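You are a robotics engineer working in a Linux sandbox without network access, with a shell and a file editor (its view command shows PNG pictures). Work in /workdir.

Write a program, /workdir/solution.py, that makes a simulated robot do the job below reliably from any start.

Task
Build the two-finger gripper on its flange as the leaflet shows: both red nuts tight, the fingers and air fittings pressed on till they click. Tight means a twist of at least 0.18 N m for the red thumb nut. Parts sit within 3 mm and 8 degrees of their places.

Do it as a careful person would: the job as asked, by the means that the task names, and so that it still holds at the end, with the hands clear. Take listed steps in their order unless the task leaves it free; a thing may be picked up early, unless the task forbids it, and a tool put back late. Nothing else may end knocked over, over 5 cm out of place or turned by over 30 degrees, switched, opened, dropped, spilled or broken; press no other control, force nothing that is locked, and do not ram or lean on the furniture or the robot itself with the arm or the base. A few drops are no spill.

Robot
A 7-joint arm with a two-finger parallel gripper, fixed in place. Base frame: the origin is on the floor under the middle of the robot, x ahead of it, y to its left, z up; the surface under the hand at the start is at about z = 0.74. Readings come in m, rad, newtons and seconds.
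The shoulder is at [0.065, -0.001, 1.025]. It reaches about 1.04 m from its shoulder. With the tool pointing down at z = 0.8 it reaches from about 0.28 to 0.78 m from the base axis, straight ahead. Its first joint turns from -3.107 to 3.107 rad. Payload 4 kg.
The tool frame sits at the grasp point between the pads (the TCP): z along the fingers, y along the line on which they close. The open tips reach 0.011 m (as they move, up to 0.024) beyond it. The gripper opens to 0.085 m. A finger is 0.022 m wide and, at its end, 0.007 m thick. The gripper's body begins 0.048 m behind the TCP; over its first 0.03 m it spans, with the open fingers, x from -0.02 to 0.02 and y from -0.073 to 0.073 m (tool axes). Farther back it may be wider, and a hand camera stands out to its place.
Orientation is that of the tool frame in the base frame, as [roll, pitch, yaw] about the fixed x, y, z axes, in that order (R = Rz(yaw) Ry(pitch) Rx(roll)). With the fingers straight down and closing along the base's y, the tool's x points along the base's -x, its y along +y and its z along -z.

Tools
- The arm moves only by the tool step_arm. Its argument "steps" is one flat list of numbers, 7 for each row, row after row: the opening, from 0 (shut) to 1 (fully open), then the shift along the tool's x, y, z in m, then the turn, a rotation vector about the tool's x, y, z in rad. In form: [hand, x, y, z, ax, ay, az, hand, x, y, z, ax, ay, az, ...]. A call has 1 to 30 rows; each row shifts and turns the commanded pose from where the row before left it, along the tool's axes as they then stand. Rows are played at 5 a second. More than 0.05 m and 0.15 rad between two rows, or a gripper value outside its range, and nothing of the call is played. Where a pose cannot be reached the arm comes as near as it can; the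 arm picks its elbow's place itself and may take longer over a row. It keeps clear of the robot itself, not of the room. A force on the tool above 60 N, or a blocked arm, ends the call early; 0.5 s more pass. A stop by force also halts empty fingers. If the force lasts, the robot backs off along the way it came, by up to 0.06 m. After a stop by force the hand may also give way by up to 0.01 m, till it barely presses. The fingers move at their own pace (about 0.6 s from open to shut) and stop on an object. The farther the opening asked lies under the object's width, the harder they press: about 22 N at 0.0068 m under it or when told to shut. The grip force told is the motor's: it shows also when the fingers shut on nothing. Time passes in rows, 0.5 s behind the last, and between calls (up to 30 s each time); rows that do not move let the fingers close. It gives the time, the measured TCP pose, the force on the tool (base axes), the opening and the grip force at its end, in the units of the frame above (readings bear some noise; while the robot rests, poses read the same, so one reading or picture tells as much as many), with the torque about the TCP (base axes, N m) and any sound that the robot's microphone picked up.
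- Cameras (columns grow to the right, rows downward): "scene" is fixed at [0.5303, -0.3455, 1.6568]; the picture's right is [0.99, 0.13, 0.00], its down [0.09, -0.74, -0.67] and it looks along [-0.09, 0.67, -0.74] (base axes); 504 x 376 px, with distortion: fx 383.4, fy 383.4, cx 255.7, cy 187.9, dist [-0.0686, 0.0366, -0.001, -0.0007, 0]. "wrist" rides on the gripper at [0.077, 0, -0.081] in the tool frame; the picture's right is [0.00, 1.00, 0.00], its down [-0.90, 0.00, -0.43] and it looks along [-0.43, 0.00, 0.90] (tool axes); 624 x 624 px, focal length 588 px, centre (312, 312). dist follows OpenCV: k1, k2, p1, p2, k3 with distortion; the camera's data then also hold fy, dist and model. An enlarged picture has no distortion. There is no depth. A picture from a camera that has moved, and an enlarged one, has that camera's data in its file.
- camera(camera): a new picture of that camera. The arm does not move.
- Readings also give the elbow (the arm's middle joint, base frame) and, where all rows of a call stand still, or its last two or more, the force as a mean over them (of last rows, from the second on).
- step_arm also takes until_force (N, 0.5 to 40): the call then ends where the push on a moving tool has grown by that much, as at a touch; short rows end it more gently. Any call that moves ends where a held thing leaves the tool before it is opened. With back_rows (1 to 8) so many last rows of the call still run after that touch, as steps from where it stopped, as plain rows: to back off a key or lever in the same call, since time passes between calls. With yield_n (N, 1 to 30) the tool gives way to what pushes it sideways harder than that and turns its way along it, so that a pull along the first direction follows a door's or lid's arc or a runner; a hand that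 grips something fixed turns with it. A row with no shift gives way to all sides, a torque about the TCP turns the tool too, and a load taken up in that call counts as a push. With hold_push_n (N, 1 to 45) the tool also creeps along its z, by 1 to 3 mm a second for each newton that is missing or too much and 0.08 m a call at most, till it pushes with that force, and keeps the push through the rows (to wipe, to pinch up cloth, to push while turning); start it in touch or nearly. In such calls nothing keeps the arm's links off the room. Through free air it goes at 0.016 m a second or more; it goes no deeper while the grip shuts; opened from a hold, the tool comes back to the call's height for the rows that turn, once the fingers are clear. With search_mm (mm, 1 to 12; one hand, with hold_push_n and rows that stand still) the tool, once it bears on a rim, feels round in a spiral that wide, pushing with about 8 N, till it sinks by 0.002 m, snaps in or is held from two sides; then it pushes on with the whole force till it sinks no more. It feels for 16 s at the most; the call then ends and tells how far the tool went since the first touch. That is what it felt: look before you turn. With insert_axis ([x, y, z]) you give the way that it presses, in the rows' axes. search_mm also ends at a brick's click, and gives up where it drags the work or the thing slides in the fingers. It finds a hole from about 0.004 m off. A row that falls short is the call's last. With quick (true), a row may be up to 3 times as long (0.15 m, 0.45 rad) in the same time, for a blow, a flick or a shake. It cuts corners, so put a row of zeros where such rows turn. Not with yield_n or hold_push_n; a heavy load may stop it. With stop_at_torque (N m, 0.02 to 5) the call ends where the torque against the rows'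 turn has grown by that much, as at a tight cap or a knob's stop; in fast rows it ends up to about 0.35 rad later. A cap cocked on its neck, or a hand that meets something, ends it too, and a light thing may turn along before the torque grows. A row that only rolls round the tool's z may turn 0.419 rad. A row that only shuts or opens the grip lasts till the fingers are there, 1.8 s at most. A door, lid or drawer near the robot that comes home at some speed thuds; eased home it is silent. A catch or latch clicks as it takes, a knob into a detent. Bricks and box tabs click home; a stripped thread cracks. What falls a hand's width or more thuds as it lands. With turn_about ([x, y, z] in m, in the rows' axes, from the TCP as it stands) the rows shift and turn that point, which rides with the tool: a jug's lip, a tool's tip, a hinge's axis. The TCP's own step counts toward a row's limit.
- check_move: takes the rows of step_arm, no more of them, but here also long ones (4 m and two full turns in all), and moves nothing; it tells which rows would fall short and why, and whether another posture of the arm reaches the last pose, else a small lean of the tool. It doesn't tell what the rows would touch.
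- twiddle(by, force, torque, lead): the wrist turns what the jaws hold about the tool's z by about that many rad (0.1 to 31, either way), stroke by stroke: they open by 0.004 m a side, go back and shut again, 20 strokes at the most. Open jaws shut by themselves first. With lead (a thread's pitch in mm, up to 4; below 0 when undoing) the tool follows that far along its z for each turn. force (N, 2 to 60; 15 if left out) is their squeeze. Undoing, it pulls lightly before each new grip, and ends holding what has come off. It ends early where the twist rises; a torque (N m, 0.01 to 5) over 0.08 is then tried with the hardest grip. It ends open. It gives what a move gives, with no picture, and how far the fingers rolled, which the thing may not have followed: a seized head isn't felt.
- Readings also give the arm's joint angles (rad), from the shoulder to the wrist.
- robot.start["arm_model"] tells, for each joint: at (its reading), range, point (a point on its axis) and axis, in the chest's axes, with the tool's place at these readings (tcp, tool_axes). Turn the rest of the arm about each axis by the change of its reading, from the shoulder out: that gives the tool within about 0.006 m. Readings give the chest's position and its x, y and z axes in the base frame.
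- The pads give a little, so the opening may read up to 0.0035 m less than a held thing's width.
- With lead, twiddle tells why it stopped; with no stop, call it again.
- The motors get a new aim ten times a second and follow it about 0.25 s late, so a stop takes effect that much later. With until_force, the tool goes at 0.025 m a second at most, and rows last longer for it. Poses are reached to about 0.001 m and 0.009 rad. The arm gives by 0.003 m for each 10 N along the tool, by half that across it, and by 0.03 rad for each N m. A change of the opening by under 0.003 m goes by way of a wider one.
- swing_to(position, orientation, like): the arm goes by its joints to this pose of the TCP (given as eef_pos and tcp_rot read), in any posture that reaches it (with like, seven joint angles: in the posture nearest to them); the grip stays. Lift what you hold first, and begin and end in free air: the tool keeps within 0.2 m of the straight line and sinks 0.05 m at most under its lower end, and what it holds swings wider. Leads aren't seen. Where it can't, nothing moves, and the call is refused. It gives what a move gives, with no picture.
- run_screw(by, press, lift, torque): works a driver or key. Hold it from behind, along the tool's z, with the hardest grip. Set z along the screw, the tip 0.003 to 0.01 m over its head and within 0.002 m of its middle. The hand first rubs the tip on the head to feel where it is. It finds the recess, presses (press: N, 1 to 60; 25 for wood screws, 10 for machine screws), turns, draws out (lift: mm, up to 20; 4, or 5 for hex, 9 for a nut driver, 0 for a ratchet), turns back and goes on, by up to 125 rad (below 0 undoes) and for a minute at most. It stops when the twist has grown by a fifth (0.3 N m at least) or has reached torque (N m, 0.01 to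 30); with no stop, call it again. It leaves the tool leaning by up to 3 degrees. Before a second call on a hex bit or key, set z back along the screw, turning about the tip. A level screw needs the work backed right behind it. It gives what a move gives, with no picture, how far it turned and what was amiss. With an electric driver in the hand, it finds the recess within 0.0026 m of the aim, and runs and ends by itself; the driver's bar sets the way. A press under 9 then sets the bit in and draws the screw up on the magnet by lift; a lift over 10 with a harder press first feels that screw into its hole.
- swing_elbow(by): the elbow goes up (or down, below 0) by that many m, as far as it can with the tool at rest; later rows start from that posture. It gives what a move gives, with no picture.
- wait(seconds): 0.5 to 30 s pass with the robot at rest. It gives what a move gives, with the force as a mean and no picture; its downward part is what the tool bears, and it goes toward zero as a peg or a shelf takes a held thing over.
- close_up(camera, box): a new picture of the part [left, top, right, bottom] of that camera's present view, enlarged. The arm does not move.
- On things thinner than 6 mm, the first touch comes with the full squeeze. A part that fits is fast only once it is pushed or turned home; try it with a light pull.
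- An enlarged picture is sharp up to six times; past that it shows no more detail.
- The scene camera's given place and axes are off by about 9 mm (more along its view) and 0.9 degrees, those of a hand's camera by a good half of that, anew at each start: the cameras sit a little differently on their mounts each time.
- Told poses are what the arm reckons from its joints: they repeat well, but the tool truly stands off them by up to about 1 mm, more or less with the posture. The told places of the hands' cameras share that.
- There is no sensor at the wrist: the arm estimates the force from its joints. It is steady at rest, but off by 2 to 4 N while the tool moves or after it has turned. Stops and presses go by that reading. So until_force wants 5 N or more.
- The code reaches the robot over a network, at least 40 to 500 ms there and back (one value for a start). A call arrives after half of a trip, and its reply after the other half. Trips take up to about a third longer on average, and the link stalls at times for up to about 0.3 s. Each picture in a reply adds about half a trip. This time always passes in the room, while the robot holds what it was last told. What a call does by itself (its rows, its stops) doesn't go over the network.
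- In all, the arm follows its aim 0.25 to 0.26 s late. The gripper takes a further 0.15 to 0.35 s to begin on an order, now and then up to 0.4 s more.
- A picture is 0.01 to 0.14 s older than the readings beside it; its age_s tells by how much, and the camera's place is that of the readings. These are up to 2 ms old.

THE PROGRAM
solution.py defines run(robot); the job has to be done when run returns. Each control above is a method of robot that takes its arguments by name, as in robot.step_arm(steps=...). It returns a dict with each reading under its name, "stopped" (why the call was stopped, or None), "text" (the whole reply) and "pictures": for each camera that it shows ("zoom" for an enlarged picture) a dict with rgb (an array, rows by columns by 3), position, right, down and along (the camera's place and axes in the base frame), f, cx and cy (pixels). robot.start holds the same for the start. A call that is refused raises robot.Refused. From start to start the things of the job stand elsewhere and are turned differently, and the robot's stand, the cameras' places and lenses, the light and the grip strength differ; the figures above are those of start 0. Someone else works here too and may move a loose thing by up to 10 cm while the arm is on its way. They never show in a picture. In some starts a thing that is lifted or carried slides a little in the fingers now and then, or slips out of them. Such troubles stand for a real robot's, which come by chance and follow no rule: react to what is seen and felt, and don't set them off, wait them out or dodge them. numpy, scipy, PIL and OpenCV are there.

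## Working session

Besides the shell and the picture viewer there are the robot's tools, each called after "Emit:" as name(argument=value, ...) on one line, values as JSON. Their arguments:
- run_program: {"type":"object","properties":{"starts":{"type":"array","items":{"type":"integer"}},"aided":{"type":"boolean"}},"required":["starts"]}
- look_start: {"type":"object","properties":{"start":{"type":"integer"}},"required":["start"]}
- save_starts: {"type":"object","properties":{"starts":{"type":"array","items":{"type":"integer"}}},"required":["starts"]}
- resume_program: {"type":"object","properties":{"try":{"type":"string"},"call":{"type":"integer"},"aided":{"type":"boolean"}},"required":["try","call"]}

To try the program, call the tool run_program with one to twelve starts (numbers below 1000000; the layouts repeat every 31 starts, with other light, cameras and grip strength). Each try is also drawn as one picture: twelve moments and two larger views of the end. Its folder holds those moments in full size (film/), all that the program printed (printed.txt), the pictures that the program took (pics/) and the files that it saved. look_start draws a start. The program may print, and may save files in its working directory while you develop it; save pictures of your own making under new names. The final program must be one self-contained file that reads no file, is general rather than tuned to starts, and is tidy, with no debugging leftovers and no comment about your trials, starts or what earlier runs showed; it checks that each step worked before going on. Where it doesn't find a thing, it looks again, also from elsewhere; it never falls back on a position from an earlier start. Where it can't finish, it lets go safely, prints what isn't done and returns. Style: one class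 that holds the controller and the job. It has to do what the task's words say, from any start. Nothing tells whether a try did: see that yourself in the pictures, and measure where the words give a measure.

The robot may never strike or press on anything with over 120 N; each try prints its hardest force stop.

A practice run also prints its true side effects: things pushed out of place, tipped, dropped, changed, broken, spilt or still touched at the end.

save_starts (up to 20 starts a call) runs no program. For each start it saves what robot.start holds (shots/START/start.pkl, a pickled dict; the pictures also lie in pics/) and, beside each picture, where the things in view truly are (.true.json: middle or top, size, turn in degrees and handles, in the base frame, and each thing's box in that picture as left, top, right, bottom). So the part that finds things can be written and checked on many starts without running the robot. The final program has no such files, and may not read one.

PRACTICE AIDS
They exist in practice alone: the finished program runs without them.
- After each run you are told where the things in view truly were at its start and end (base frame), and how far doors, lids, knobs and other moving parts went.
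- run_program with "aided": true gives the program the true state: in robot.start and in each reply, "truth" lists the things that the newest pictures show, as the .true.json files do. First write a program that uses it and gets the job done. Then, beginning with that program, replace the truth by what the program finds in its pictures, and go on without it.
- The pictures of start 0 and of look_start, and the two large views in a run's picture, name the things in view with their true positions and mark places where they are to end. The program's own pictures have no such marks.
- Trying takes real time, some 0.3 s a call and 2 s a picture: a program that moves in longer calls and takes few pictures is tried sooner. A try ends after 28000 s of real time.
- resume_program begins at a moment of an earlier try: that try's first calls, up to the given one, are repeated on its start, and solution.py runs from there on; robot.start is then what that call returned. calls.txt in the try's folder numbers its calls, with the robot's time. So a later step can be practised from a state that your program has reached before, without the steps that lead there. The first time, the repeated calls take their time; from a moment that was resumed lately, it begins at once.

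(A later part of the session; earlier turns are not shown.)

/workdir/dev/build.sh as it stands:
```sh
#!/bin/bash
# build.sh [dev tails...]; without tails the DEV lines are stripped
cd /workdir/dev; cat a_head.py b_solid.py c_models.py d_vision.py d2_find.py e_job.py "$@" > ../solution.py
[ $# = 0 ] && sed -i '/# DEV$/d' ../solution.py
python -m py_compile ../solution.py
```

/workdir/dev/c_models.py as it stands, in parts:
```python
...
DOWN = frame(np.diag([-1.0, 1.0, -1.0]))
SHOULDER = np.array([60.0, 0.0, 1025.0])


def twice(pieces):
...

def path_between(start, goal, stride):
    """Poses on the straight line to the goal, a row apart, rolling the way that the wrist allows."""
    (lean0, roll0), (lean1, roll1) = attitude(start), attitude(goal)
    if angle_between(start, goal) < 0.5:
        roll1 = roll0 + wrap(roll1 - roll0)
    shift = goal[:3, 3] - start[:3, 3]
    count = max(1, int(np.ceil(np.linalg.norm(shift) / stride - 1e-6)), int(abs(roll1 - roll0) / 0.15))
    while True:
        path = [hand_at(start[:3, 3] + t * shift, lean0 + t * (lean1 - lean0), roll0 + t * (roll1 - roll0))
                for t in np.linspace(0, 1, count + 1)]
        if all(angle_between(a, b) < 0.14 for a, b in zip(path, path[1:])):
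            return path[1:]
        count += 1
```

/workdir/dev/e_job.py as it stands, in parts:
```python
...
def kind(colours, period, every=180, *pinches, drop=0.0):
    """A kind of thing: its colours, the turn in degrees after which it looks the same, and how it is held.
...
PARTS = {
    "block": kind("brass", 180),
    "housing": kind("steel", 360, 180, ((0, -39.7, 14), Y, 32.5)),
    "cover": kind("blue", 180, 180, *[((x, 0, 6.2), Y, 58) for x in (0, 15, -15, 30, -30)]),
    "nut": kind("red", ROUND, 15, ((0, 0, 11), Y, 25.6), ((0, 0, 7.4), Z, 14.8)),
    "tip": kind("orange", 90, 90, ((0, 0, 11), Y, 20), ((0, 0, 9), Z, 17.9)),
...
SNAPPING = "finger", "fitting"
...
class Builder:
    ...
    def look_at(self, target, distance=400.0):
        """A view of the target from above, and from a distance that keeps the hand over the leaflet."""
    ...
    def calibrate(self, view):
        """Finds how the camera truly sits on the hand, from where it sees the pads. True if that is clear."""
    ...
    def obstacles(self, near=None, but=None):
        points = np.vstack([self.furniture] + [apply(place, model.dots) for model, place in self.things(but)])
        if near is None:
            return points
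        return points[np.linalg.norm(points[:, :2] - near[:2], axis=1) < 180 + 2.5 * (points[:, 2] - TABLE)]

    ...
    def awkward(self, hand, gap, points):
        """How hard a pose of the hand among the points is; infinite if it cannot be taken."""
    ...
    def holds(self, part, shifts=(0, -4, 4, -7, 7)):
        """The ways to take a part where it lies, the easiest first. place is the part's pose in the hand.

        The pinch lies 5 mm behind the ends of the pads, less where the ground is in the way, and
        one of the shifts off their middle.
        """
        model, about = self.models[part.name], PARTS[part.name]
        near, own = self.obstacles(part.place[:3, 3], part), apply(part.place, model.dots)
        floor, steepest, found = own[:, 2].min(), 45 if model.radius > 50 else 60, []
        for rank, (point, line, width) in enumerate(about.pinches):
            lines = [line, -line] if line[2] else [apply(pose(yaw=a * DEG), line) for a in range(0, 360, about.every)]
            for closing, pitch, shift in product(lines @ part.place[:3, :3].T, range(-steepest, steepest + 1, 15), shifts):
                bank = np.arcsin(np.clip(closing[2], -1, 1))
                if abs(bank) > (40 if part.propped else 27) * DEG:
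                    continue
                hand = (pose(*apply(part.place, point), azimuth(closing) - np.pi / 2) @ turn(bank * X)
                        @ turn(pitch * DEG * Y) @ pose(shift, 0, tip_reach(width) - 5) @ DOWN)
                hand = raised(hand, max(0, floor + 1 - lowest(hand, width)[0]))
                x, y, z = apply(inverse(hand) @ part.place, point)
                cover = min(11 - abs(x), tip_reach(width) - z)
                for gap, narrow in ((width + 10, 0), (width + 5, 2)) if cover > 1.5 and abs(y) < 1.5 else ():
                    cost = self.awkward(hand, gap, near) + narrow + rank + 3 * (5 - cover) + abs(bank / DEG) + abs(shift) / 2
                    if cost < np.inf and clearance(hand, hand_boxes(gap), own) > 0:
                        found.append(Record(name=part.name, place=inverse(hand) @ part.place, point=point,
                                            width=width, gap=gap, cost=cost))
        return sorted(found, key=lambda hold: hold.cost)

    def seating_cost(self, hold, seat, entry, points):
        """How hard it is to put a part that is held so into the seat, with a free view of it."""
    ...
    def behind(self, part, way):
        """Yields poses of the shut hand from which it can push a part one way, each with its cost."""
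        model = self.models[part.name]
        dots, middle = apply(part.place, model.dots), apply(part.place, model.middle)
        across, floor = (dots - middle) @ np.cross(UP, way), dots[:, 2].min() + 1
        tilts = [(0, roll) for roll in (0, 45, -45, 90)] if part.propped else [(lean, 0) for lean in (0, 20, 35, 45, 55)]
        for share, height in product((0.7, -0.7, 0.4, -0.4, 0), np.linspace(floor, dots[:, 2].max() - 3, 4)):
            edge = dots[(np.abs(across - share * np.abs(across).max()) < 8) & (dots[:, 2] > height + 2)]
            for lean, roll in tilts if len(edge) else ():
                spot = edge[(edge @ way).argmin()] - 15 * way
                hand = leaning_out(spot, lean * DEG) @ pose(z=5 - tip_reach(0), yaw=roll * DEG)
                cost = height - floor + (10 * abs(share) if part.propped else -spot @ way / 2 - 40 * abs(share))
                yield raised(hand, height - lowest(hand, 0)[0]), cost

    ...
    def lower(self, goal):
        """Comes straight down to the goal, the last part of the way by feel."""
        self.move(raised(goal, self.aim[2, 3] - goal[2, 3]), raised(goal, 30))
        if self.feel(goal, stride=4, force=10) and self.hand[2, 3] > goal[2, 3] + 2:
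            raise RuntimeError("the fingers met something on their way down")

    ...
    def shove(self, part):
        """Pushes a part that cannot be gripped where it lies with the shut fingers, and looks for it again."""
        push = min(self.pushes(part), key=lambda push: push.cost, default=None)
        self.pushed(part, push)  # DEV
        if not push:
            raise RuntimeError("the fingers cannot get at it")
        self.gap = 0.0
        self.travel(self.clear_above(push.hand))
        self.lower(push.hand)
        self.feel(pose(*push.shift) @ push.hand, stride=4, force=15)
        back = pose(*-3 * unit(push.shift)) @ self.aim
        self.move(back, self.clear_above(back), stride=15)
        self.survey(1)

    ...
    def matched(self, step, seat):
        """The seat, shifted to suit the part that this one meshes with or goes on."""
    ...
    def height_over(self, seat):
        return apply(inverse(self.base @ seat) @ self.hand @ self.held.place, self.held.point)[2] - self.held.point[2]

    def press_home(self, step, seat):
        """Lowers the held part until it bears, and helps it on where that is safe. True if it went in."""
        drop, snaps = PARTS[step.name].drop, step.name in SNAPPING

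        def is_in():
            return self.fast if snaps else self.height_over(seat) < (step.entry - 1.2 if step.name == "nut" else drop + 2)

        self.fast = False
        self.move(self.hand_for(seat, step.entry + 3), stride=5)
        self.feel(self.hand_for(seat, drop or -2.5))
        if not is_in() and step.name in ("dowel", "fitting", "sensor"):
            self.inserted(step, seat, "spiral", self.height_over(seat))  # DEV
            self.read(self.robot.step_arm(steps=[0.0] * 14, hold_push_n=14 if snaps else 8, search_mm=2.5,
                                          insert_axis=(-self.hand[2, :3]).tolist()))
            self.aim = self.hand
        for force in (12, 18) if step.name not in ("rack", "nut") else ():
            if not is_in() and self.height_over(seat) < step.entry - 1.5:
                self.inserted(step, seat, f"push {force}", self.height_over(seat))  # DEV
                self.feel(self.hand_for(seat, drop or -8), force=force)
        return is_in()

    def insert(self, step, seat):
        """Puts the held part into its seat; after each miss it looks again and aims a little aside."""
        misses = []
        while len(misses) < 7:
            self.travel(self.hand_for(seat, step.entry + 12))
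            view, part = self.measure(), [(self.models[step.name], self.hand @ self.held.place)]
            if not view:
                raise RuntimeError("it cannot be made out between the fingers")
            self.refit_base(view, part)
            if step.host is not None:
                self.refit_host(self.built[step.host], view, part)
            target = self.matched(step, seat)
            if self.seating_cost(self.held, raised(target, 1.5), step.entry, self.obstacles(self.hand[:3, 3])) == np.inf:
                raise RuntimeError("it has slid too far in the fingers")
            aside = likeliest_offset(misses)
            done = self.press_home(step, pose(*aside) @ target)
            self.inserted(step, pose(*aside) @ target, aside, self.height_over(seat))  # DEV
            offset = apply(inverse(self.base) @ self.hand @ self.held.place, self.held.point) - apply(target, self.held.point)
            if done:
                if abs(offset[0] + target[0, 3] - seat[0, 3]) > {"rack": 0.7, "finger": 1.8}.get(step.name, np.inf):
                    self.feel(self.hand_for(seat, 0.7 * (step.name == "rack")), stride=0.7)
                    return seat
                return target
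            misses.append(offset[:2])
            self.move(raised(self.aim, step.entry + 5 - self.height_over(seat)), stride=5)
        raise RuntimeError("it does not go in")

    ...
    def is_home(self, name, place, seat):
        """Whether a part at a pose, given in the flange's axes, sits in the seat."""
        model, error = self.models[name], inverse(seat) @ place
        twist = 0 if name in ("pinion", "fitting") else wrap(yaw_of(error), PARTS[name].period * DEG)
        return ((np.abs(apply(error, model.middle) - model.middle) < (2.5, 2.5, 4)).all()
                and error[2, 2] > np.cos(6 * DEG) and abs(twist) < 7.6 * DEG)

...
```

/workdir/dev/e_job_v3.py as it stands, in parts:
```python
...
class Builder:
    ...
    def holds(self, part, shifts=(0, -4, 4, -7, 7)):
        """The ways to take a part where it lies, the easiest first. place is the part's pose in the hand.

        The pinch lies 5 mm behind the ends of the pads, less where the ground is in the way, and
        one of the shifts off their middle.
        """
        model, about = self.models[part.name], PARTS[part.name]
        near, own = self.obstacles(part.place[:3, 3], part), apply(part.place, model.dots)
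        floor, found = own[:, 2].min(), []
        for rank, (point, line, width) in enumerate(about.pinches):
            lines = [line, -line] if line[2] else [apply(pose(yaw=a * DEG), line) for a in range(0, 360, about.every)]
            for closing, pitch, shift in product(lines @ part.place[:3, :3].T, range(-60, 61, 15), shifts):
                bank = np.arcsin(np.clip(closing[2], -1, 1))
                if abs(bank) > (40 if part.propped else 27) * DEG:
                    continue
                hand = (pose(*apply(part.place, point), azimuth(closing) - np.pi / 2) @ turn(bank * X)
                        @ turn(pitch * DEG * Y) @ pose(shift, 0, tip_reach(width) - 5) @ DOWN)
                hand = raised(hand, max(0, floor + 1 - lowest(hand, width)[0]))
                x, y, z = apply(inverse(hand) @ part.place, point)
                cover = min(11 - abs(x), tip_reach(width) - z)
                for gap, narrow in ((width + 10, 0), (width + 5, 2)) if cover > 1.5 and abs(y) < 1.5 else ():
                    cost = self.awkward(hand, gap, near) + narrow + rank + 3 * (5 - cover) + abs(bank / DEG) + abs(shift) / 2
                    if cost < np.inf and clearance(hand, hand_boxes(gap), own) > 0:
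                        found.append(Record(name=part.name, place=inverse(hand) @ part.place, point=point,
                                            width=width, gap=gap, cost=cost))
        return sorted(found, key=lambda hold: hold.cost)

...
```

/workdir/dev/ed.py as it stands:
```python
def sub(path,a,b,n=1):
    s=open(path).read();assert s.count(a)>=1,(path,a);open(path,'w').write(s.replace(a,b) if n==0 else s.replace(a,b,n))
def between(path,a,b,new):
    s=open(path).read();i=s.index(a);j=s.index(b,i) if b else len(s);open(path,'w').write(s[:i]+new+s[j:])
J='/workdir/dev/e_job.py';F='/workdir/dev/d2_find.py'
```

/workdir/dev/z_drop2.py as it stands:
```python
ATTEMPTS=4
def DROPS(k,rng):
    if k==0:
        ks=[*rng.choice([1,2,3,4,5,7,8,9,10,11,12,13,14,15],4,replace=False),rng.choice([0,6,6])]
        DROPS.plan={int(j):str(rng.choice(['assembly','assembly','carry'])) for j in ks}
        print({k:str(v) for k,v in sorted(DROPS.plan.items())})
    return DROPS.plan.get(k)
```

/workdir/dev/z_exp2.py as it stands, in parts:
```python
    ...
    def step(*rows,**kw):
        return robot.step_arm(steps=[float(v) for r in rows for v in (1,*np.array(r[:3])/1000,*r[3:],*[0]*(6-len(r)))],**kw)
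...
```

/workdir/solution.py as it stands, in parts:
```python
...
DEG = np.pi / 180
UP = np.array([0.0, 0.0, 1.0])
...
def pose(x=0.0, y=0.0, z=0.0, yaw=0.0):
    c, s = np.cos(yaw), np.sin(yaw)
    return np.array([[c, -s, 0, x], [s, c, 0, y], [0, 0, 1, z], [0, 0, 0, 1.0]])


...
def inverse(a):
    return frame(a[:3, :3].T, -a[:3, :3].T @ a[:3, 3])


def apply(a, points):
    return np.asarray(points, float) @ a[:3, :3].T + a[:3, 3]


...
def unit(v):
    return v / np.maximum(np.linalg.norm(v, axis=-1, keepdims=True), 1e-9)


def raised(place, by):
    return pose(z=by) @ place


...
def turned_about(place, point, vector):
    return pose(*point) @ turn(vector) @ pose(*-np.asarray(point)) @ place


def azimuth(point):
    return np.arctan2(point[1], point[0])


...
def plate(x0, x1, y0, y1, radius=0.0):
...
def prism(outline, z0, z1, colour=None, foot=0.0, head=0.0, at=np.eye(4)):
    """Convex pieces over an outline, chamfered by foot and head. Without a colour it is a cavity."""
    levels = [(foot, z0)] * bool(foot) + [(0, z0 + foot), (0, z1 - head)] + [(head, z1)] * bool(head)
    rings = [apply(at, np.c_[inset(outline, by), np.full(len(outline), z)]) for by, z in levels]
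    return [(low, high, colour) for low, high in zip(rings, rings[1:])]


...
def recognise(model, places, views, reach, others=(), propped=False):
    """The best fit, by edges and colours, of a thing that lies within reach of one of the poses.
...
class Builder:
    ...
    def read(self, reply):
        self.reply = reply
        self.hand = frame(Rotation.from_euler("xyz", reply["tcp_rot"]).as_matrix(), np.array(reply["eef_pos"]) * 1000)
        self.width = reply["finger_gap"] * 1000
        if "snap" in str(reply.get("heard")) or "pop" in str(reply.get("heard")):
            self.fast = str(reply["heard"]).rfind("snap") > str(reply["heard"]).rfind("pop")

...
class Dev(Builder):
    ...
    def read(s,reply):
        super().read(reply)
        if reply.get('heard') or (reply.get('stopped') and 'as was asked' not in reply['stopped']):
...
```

```bash
cd /workdir/dev; python - <<'EOF'
from ed import *
sub(J,"        self.lower(push.hand)\n","        self.shunned.append(push.hand)\n        self.lower(push.hand)\n")
EOF
cd /workdir/runs; grep -l "PLAN cover none" */dev.txt; grep -h "none" */dev.txt | cut -c1-120; grep -n "def rake" -A22 /workdir/dev/e_job_v5.py
```

```text
030_start13/dev.txt
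031_start46/dev.txt
#637 PLAN cover none [765. 337. 740.]
#675 PLAN cover none [742. 337. 740.]
#618 PLAN finger none [331. 369. 807.]
#676 PLAN finger none [331. 369. 807.]
#180 PLAN cover none [847. 263. 740.]
#612 PLAN fitting none [494. 259. 762.]
#662 PLAN fitting none [494. 259. 763.]
#713 PLAN fitting none [494. 259. 763.]
#85 PLAN housing none [232. 715. 758.]
#113 PLAN housing none [434. 462. 750.]
#167 PLAN housing none [434. 462. 750.]
#220 PLAN housing none [434. 462. 750.]
#642 PLAN fitting none [493. 259. 762.]
#699 PLAN fitting none [493. 260. 763.]
635:    def rake(self, part):
636-        """Draws the nearer end of a part that is out of reach towards the robot, with the shut fingers."""
637-        model = self.models[part.name]
638-        dots, middle = apply(part.place, model.dots), apply(part.place, model.middle)
639-        outward, points = unit(np.r_[middle[:2], 0]), self.obstacles(middle, part)
640-        across, starts = (dots - middle) @ np.cross(UP, outward), []
641-        for share, lean in product((0.7, -0.7, 0.4, -0.4, 0), (35, 45, 55)):
642-            edge = dots[np.abs(across - share * np.abs(across).max()) < 8]
643-            behind = edge[(edge @ outward).argmax()] + 18 * outward
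644-            hand = leaning_out(np.r_[behind[:2], TABLE + 6.7], lean * DEG) @ pose(z=5 - tip_reach(0))
645-            starts.append((self.awkward(hand, 0, points) + lean / 10 + behind @ outward / 2 - 40 * abs(share), hand))
646-        cost, hand = min(starts, key=lambda start: start[0])
647-        if cost == np.inf:
648-            raise RuntimeError("the fingers cannot get at it")
649-        self.gap = 0.0
650-        self.travel(raised(hand, 40))
651-        if self.feel(hand, stride=3) and self.hand[2, 3] > hand[2, 3] + 2:
652-            raise RuntimeError("the fingers met something on their way down")
653-        self.feel(pose(*-55 * outward) @ hand, stride=4, force=15)
654-        self.move(pose(*5 * outward) @ self.aim, pose(*5 * outward) @ raised(self.aim, 60), stride=15)
655-        self.survey()
656-
657-    def fetch(self, step):
```

```bash
cd /workdir/dev; ./build.sh; awk 'length>120{print FILENAME":"FNR": "length}' ../solution.py | wc -l; awk 'length>120{print FNR": "length": "$0}' ../solution.py; python -m pyflakes ../solution.py 2>&1 | head; cat d_vision.py
```

```text
21
215: 121:     housing = (prism(plate(-80, 80, -29, 29, 6), 0, 17.6, "steel") + prism(plate(-48, 48, -56, -20, 5), 0, 17.6, "steel")
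320: 123:     slope = np.arctan2(level, wrist[2]) + np.arccos(np.clip((stretch ** 2 + 314 ** 2 - 421 ** 2) / (628 * stretch), -1, 1))
323: 122:     return max(0, stretch - 726, 260 - level, azimuth(wrist) / DEG - 105, max(roll, twist) - 175, -135 - min(roll, twist),
475: 121:         result = Record(place=place, score=found.mean(), count=len(found), doubt=np.sqrt(np.diag(np.linalg.inv(normal))))
493: 123:             strength *= 1 - 0.8 * cv2.resize(view.ignored.astype("f4"), strength.shape[::-1], interpolation=cv2.INTER_AREA)
585: 125:         outside = np.maximum(np.abs(u * np.cos(yaw) + v * np.sin(yaw)) - 100, np.abs(v * np.cos(yaw) - u * np.sin(yaw)) - 56)
635: 122:     labels, count = ndimage.label(big | cv2.morphologyEx(big.astype("u1"), cv2.MORPH_CLOSE, np.ones((45, 1))) & table.top)
756: 121:     """The points of the chart where a patch of the colours and about the radius lies, alone or against a bulky thing."""
812: 122:     "pinion": kind("brass", 30, 30, ((0, 0, 10.5), apply(pose(yaw=15 * DEG), Y), 26.5), ((0, 0, 5.6), Z, 11.2), drop=6.3),
1055: 123:             if contrast < 0.5 or not any(self.calibrate(self.look_at(apply(rough, (x, 90, -16)))) for x in (0, 120, -120)):
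1118: 122:         downs = [*(-rest[2, :3] for rest in self.rests[name]), *unit(np.random.default_rng(round_).normal(size=(600, 3)))]
1224: 123:             for closing, pitch, shift in product(lines @ part.place[:3, :3].T, range(-steepest, steepest + 1, 15), shifts):
1234: 125:                     cost = self.awkward(hand, gap, near) + narrow + rank + 3 * (5 - cover) + abs(bank / DEG) + abs(shift) / 2
1281: 124:         spins = [rest @ pose(yaw=a * DEG) for a in range(0, 360, 360 if rest[2, 2] > 0.99 else PARTS[holds[0].name].period)]
1307: 127:         rests = sorted((rest for rest in rests if least is None or rest[2, 2] > least), key=lambda rest: -round(rest[2, 2], 1))
1336: 121:         tilts = [(0, roll) for roll in (0, 45, -45, 90)] if part.propped else [(lean, 0) for lean in (0, 20, 35, 45, 55)]
1377: 123:         guesses = [recognise(model, [turned_about(before, middle, spin * DEG * UP) for spin in spins], [view], 12, others),
1520: 122:             return self.fast if snaps else self.height_over(seat) < (step.entry - 1.2 if step.name == "nut" else drop + 2)
1546: 121:             if self.seating_cost(self.held, raised(target, 1.5), step.entry, self.obstacles(self.hand[:3, 3])) == np.inf:
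1550: 126:             offset = apply(inverse(self.base) @ self.hand @ self.held.place, self.held.point) - apply(target, self.held.point)
1603: 126:             if part.name == step.name and self.is_home(part.name, inverse(self.base) @ part.place, raised(step.seat, height)):
python3.13: No module named pyflakes
# ---------------------------------------------------------------- pictures

FIXED = 3e-5  # the spread of a coordinate that a fit may not change


def told_camera(picture):
    axes = Rotation.from_matrix(np.c_[picture["right"], picture["down"], picture["along"]]).as_matrix()
    return frame(axes, np.array(picture["position"]) * 1000)


def view_of(picture, camera):
    """A picture with its camera's pose. fingers may hide things in it; searches skip the ignored pixels."""
    return Record(rgb=np.ascontiguousarray(picture["rgb"]), f=picture["f"], camera=camera, cache={},
                  centre=np.array([picture["cx"], picture["cy"]]) - 0.5, fingers=[], ignored=None)


def project(view, points):
    local = apply(inverse(view.camera), points)
    return view.f * local[..., :2] / np.maximum(local[..., 2:], 1.0) + view.centre


def rays_of(view, pixels):
    flat = (np.asarray(pixels, float) - view.centre) / view.f
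    return unit(np.concatenate([flat, np.ones_like(flat[..., :1])], -1) @ view.camera[:3, :3].T)


def on_plane(view, pixels, z):
    rays, eye = rays_of(view, pixels), view.camera[:3, 3]
    return eye + rays * (z - eye[2]) / np.minimum(rays[..., 2:], -0.05)


def within(view, pixels, margin=0):
    return ((pixels >= margin) & (pixels <= np.array(view.rgb.shape[1::-1]) - 1 - margin)).all(-1)


def blurred(view, sigma):
    return cv2.GaussianBlur(view.rgb.astype("f4"), (0, 0), sigma)


def sample(image, pixels):
    pixels = pixels.astype("f4")
    return cv2.remap(image, pixels[..., 0], pixels[..., 1], cv2.INTER_LINEAR, borderMode=cv2.BORDER_REPLICATE)


def seen_edges(model, place, view, others=(), most=500, tolerance=0.25):
    """Edge points and directions of a model (in its own axes) that the view shows."""
    eye = view.camera[:3, 3]
    sight = model.round.points - apply(inverse(place), eye)
    rim = (sight * model.round.face_a).sum(1) * (sight * model.round.face_b).sum(1) < 0
    points = np.vstack([model.sharp.points, model.round.points[rim]])
    along = np.vstack([model.sharp.along, model.round.along[rim]])
    world = apply(place, points)
    rays = unit(world - eye)
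    slanted = np.linalg.norm(np.cross(along @ place[:3, :3].T, rays), axis=1) > 0.25
    keep = np.flatnonzero(within(view, project(view, world), 3) & slanted)
    keep = keep[np.unique(np.linspace(0, len(keep) - 1, min(len(keep), 2 * most)).astype(int))]
    for body, at in [(model, place), *view.fingers, *others]:
        free = cast(body, at, eye, rays[keep])[0] > np.linalg.norm(world[keep] - eye, axis=1) - tolerance
        keep = keep[free]
    return points[keep], along[keep]


def edge_normals(view, world, along):
    pixels = project(view, world)
    return pixels, unit(project(view, world + 0.1 * along) - pixels)[:, ::-1] * [1, -1]


def edge_peaks(view, pixels, normals, step, reach=9):
    """Offsets (px) and strengths (0 to 1) of the sharp steps of colour across each edge point."""
    offsets = np.arange(-reach - 2, reach + 3) * step
    line = pixels[:, None] + offsets[:, None] * normals[:, None]
    if ("blur", step) not in view.cache:
        view.cache["blur", step] = (256 * blurred(view, 0.7 * step)).astype("u2")
    tangent = normals[:, None, ::-1] * [1, -1]
    profile = np.mean([sample(view.cache["blur", step], line + k * step * tangent) for k in (-1.5, 0, 1.5)], 0) / 256
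    change = np.linalg.norm(profile[:, 2:] - profile[:, :-2], axis=2)
    left, top, right = change[:, :-2], change[:, 1:-1], change[:, 2:]
    peak = (top > left) & (top >= right) & within(view, line[:, 2:-2], 1)
    bend = np.maximum(2 * top - left - right, 1e-6)
    sharp = np.maximum(np.minimum(top, 3 * bend) - 3.5 / np.sqrt(step), 0)
    strength = peak * sharp / (sharp + 3 + 0.08 * profile[:, 2:-2].mean(2))
    return offsets[2:-2] + np.where(peak, 0.5 * step * (right - left) / bend, 0), strength


def nearest_peak(offsets, strength, predicted, width):
    miss = offsets - predicted[:, None]
    weight = strength * np.exp(-0.5 * (miss / width) ** 2)
    rows, best = np.arange(len(miss)), weight.argmax(1)
    return miss[rows, best], weight[rows, best]


def fit(model, place, views, others=(), slack=2.0, spread=(5, 5, 1, 0.2 * DEG, 0.2 * DEG, 10 * DEG),
        axes=np.eye(3), prior=None, most=500):
    """Fits the model's edges to the views, from a pose that is up to slack mm off.

    spread holds the deviations (three shifts, three turns, in axes) from the prior pose to expect.
    The result has the pose, the share of the edges that were found (score), their count and the
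    uncertainty that is left.
    """
    prior = place if prior is None else prior
    stiffness = 1 / np.square(spread)
    scales = [v.f / np.linalg.norm(apply(place, model.middle) - v.camera[:3, 3]) for v in views]
    stages = int(np.clip(np.ceil(np.log2(slack * max(scales) / 4)), 0, 4))
    result = Record(place=place, score=0.0, count=0, doubt=np.array(spread, float))
    for stage in [*range(stages, -1, -1), 0]:
        data = []
        for view, scale in zip(views, scales):
            step = 2.0 ** max(0, round(stage + np.log2(scale / max(scales))))
            points, along = seen_edges(model, place, view, others, most)
            if len(points):
                pixels, normals = edge_normals(view, apply(place, points), along @ place[:3, :3].T)
                data.append((view, step, points, pixels, normals, *edge_peaks(view, pixels, normals, step)))
        if not data:
            return result
        for width in (1.5, 1.0, 0.8) if result.count and not stage else (4, 3, 2.2, 1.6, 1.2, 1.0):
            middle = apply(place, model.middle)
            normal = np.diag(stiffness)
            pull = -stiffness * np.r_[(middle - apply(prior, model.middle)) @ axes, turn_between(prior, place) @ axes]
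            found = []
            for view, step, points, pixels, normals, offsets, strength in data:
                world = apply(place, points)
                now = project(view, world)
                predicted = ((now - pixels) * normals).sum(1)
                miss, weight = nearest_peak(offsets, strength, predicted, width * step)
                found.append(np.minimum(1, 3 * nearest_peak(offsets, strength, predicted, 1.2 * step)[1]))
                depth = (world - view.camera[:3, 3]) @ view.camera[:3, 2]
                shift = np.c_[view.f * normals, -((now - view.centre) * normals).sum(1)] / depth[:, None]
                shift = shift @ view.camera[:3, :3].T
                rows = np.c_[shift @ axes, np.cross(world - middle, shift) @ axes]
                weight = weight * min(1, 40 / len(points)) / (0.6 * width * step) ** 2
                normal = normal + rows.T @ (weight[:, None] * rows)
                pull = pull + rows.T @ (weight * miss)
            change = np.linalg.solve(normal, pull)
            place = pose(*axes @ change[:3]) @ turned_about(place, middle, axes @ change[3:])
        found = np.concatenate(found)
        result = Record(place=place, score=found.mean(), count=len(found), doubt=np.sqrt(np.diag(np.linalg.inv(normal))))
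    return result


def edge_maps(view, step):
    """For eight directions, how much of a sharp edge there is near each pixel of a view shrunk by step."""
    if ("maps", step) not in view.cache:
        small = cv2.resize(view.rgb.astype("f4"), None, fx=1 / step, fy=1 / step, interpolation=cv2.INTER_AREA)
        fine, wide = cv2.GaussianBlur(small, (0, 0), 0.8), cv2.GaussianBlur(small, (0, 0), 2.5)
        detail = fine - 0.8 * wide
        dx, dy = cv2.Sobel(detail, -1, 1, 0) / 4, cv2.Sobel(detail, -1, 0, 1) / 4
        xx, xy, yy = (dx * dx).sum(2), (dx * dy).sum(2), (dy * dy).sum(2)
        angle = np.arctan2(2 * xy, xx - yy) / 2
        sharp = np.sqrt(xx + yy)
        crest = sharp > 0.6 * cv2.dilate(sharp, np.ones((5, 5)))
        sharp = np.maximum(sharp - 3 / np.sqrt(step), 0)
        strength = crest * sharp / (sharp + 2 + 0.04 * fine.mean(2))
        if view.ignored is not None:
            strength *= 1 - 0.8 * cv2.resize(view.ignored.astype("f4"), strength.shape[::-1], interpolation=cv2.INTER_AREA)
        maps = [strength * np.cos(angle - k * np.pi / 8) ** 8 for k in range(8)]
        view.cache["maps", step] = np.array([75 * m + 175 * cv2.dilate(m, np.ones((3, 3))) for m in maps], "u1")
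    return view.cache["maps", step]


def search(model, places, view, reach, grain=1.0, others=(), level=True, keep=3):
    """Tries each pose shifted by up to reach mm, in steps of about grain mm: the best few poses.

    A level shift keeps the height; otherwise it is across the line of sight.
    """
    eye = view.camera[:3, 3]
    scale = view.f / np.linalg.norm(apply(places[0], model.middle) - eye)
    step = int(np.clip(round(grain * scale), 1, 12))
    span = int(np.ceil(reach * scale / step))
    maps = np.pad(edge_maps(view, step), ((0, 0), (span, span), (span, span)))
    windows = np.lib.stride_tricks.sliding_window_view(maps, (2 * span + 1, 2 * span + 1), (1, 2))
    found = []
    for place in places:
        points, along = seen_edges(model, place, view, others, most=120)
        if len(points) < 12:
            continue
        pixels, normals = edge_normals(view, apply(place, points), along @ place[:3, :3].T)
        u, v = np.minimum((pixels + 0.5) // step, np.array(windows.shape[2:0:-1]) - 1).astype(int).T
        direction = np.round(np.arctan2(normals[:, 1], normals[:, 0]) * 8 / np.pi).astype(int) % 8
        score = windows[direction, v, u].sum(0, "i4") / (len(points) + 8)
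        shift = (np.array(np.unravel_index(score.argmax(), score.shape))[::-1] - span) * step
        middle = apply(place, model.middle)
        pixel = project(view, middle) + shift
        moved = on_plane(view, pixel, middle[2]) if level else eye + rays_of(view, pixel) * np.linalg.norm(middle - eye)
        found.append((score.max(), pose(*(moved - middle)) @ place))
    return [place for _, place in sorted(found, key=lambda f: -f[0])[:keep]]
```

```bash
cd /workdir/dev; grep -n "doubt\b" *.py | grep -v "_v[0-9]\|old" | cut -c1-160; python - <<'EOF'
import ast,re,collections
src=open('../solution.py').read();t=ast.parse(src)
words=collections.Counter(re.findall(r'[A-Za-z_][A-Za-z_0-9]*',src))
for n in ast.walk(t):
    if isinstance(n,ast.FunctionDef) and words[n.name]<2: print('unused fn',n.name)
    if isinstance(n,ast.FunctionDef):
        st={x.id for x in ast.walk(n) if isinstance(x,ast.Name) and isinstance(x.ctx,ast.Store)}|{a.arg for a in n.args.args}
        ld={x.id for x in ast.walk(n) if isinstance(x,ast.Name) and isinstance(x.ctx,ast.Load)}
        if st-ld-{'_','self'}: print(n.name,st-ld)
for n in t.body:
    if isinstance(n,ast.Assign):
        for x in ast.walk(n.targets[0]):
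            if isinstance(x,ast.Name) and words[x.id]<2: print('unused',x.id)
print([n.name for n in ast.walk(t) if isinstance(n,ast.FunctionDef) and not ast.get_docstring(n)])
EOF
```

```text
d_vision.py:104:    result = Record(place=place, score=0.0, count=0, doubt=np.array(spread, float))
d_vision.py:136:        result = Record(place=place, score=found.mean(), count=len(found), doubt=np.sqrt(np.diag(np.linalg.inv(normal))))
t1.py:15:        print(np.round(r.place[:3,3],1),np.round(turn_between(T0,r.place)/DEG,2),round(r.score,2),r.count,np.round(r.doubt,3),time.time()-t)
t7.py:12:m=solid(pads(85.1));r=fit(m,vs[0].camera@inverse(cam),vs,spread=(5,5,5,DEG,DEG,DEG));cam=inverse(r.place)@vs[0].camera;print(cam,r.score,r.doubt)
unused fn __init__
['pose', 'frame', 'turn', 'angle_between', 'inverse', 'apply', 'yaw_of', 'wrap', 'unit', 'raised', 'blend', 'turned_about', 'azimuth', 'disc', 'plate', 'inset', 'colour_at', 'pads', 'links', 'hand_at', 'leaning_out', 'told_camera', 'project', 'rays_of', 'on_plane', 'within', 'blurred', 'sample', 'edge_normals', 'nearest_peak', 'brush', 'morph', 'lookup', 'shows', 'on_table', 'best_of', 'run', '__init__', 'read', 'grip', 'look', 'assembly', 'things', 'obstacles', 'pick', 'hand_for', 'height_over', 'run', 'is_in']
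```

```bash
cd /workdir/dev; python - <<'EOF'
from ed import *
V='/workdir/dev/d_vision.py';C='/workdir/dev/c_models.py'
sub(V,", doubt=np.array(spread, float))",")")
sub(V,", doubt=np.sqrt(np.diag(np.linalg.inv(normal))))",")")
sub(V,'''    The result has the pose, the share of the edges that were found (score), their count and the
    uncertainty that is left.
''','''    The result has the pose, the count of the edge points in view and the share of them that was found (score).
''')
sub(V,'''            strength *= 1 - 0.8 * cv2.resize(view.ignored.astype("f4"), strength.shape[::-1], interpolation=cv2.INTER_AREA)
''','''            ignored = cv2.resize(view.ignored.astype("f4"), strength.shape[::-1], interpolation=cv2.INTER_AREA)
            strength *= 1 - 0.8 * ignored
''')
sub(C,'''    housing = (prism(plate(-80, 80, -29, 29, 6), 0, 17.6, "steel") + prism(plate(-48, 48, -56, -20, 5), 0, 17.6, "steel")
''','''    housing = (prism(plate(-80, 80, -29, 29, 6), 0, 17.6, "steel")
               + prism(plate(-48, 48, -56, -20, 5), 0, 17.6, "steel")
''')
between(C,"    slope = np.arctan2(level","    bent =",'''    crook = np.arccos(np.clip((stretch ** 2 + FOREARM ** 2 - UPPER_ARM ** 2) / (2 * FOREARM * stretch), -1, 1))
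    slope = np.arctan2(level, wrist[2]) + crook
''')
sub(C,"SHOULDER = np.array([60.0, 0.0, 1025.0])\n","SHOULDER = np.array([60.0, 0.0, 1025.0])\nUPPER_ARM, FOREARM = 421.0, 314.0\n")
between(C,"    return max(0, stretch - 726","\n\ndef path_between",'''    return max(0, stretch - 726, 260 - level, azimuth(wrist) / DEG - 105,
               max(roll, twist) - 175, -135 - min(roll, twist),
               np.arccos(bent[2, 2]) / DEG - 105, 8 - np.arcsin(bent[0, 2]) / DEG)
''')
sub(F,'''        outside = np.maximum(np.abs(u * np.cos(yaw) + v * np.sin(yaw)) - 100, np.abs(v * np.cos(yaw) - u * np.sin(yaw)) - 56)
''','''        along, across = u * np.cos(yaw) + v * np.sin(yaw), v * np.cos(yaw) - u * np.sin(yaw)
        outside = np.maximum(np.abs(along) - 100, np.abs(across) - 56)
''')
sub(F,'''    labels, count = ndimage.label(big | cv2.morphologyEx(big.astype("u1"), cv2.MORPH_CLOSE, np.ones((45, 1))) & table.top)
''','''    joined = cv2.morphologyEx(big.astype("u1"), cv2.MORPH_CLOSE, np.ones((45, 1))) & table.top
    labels, count = ndimage.label(big | joined)
''')
sub(F,'"""The points of the chart where a patch of the colours and about the radius lies, alone or against a bulky thing."""','"""The points of the chart with a patch of the colours and about the radius, alone or against a bulky thing."""')
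sub(J,'''    "pinion": kind("brass", 30, 30, ((0, 0, 10.5), apply(pose(yaw=15 * DEG), Y), 26.5), ((0, 0, 5.6), Z, 11.2), drop=6.3),
''','''    "pinion": kind("brass", 30, 30, ((0, 0, 10.5), apply(pose(yaw=15 * DEG), Y), 26.5), ((0, 0, 5.6), Z, 11.2),
                   drop=6.3),
''')
sub(J,'''            if contrast < 0.5 or not any(self.calibrate(self.look_at(apply(rough, (x, 90, -16)))) for x in (0, 120, -120)):
''','''            backdrops = apply(rough, [(x, 90, -16) for x in (0, 120, -120)])
            if contrast < 0.5 or not any(self.calibrate(self.look_at(spot)) for spot in backdrops):
''')
sub(J,'''        downs = [*(-rest[2, :3] for rest in self.rests[name]), *unit(np.random.default_rng(round_).normal(size=(600, 3)))]
''','''        scattered = unit(np.random.default_rng(round_).normal(size=(600, 3)))
        downs = [*(-rest[2, :3] for rest in self.rests[name]), *scattered]
''')
sub(J,'''        floor, steepest, found = own[:, 2].min(), 45 if model.radius > 50 else 60, []
''','''        floor, found = own[:, 2].min(), []
        pitches = range(-45, 46, 15) if model.radius > 50 else range(-60, 61, 15)
''')
sub(J,"range(-steepest, steepest + 1, 15), shifts)","pitches, shifts)")
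sub(J,'''                    cost = self.awkward(hand, gap, near) + narrow + rank + 3 * (5 - cover) + abs(bank / DEG) + abs(shift) / 2
''','''                    cost = narrow + rank + 3 * (5 - cover) + abs(bank / DEG) + abs(shift) / 2
                    cost += self.awkward(hand, gap, near)
''')
sub(J,'''        spins = [rest @ pose(yaw=a * DEG) for a in range(0, 360, 360 if rest[2, 2] > 0.99 else PARTS[holds[0].name].period)]
''','''        period = 360 if rest[2, 2] > 0.99 else PARTS[holds[0].name].period
        spins = [rest @ pose(yaw=angle * DEG) for angle in range(0, 360, period)]
''')
sub(J,'''        rests = sorted((rest for rest in rests if least is None or rest[2, 2] > least), key=lambda rest: -round(rest[2, 2], 1))
''','''        rests = [rest for rest in rests if least is None or rest[2, 2] > least]
        rests.sort(key=lambda rest: -round(rest[2, 2], 1))
''')
sub(J,'''        tilts = [(0, roll) for roll in (0, 45, -45, 90)] if part.propped else [(lean, 0) for lean in (0, 20, 35, 45, 55)]
''','''        leans, rolls = ((0,), (0, 45, -45, 90)) if part.propped else ((0, 20, 35, 45, 55), (0,))
''')
sub(J,"for lean, roll in tilts if len(edge) else ():","for lean, roll in product(leans, rolls) if len(edge) else ():")
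sub(J,'''        guesses = [recognise(model, [turned_about(before, middle, spin * DEG * UP) for spin in spins], [view], 12, others),
''','''        turned = [turned_about(before, middle, spin * DEG * UP) for spin in spins]
        guesses = [recognise(model, turned, [view], 12, others),
''')
sub(J,'''        drop, snaps = PARTS[step.name].drop, step.name in SNAPPING

        def is_in():
            return self.fast if snaps else self.height_over(seat) < (step.entry - 1.2 if step.name == "nut" else drop + 2)
''','''        drop, snaps = PARTS[step.name].drop, step.name in SNAPPING
        enough = step.entry - 1.2 if step.name == "nut" else drop + 2

        def is_in():
            return self.fast if snaps else self.height_over(seat) < enough
''')
sub(J,'''            target = self.matched(step, seat)
            if self.seating_cost(self.held, raised(target, 1.5), step.entry, self.obstacles(self.hand[:3, 3])) == np.inf:
''','''            target, points = self.matched(step, seat), self.obstacles(self.hand[:3, 3])
            if self.seating_cost(self.held, raised(target, 1.5), step.entry, points) == np.inf:
''')
sub(J,'''            offset = apply(inverse(self.base) @ self.hand @ self.held.place, self.held.point) - apply(target, self.held.point)
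''','''            reached = inverse(self.base) @ self.hand @ self.held.place
            offset = apply(reached, self.held.point) - apply(target, self.held.point)
''')
sub(J,'''            if part.name == step.name and self.is_home(part.name, inverse(self.base) @ part.place, raised(step.seat, height)):
''','''            place = inverse(self.base) @ part.place
            if part.name == step.name and self.is_home(part.name, place, raised(step.seat, height)):
''')
EOF
./build.sh; awk 'length>120{print FNR": "length": "$0}' ../solution.py; grep -n "self.fast" e_job.py; ./build.sh z_dev.py
```

```text
97:        self.goal, self.shunned, self.vain, self.fast = self.hand, [], [], False
106:            self.fast = str(reply["heard"]).rfind("snap") > str(reply["heard"]).rfind("pop")
749:            return self.fast if snaps else self.height_over(seat) < enough
751:        self.fast = False
834:        heights = (0, 5) if step.name == "nut" else (0,) if self.fast or step.name not in SNAPPING else ()
884:        self.fast = False
```

```bash
cd /workdir/dev; sed -i 's/self\.fast\b/self.clicked/g' e_job.py; sed -i 's/s\.fast\b/s.clicked/g' z_dev.py; ./build.sh; awk 'length>120{print FNR": "length": "$0}' ../solution.py; ./build.sh z_dev.py z_drop2.py; df -h /workdir | tail -1; rm -rf ../runs/028_* ../runs/029_*
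```

```text
/dev/vda        252G  9.3G   72G  12% /
```

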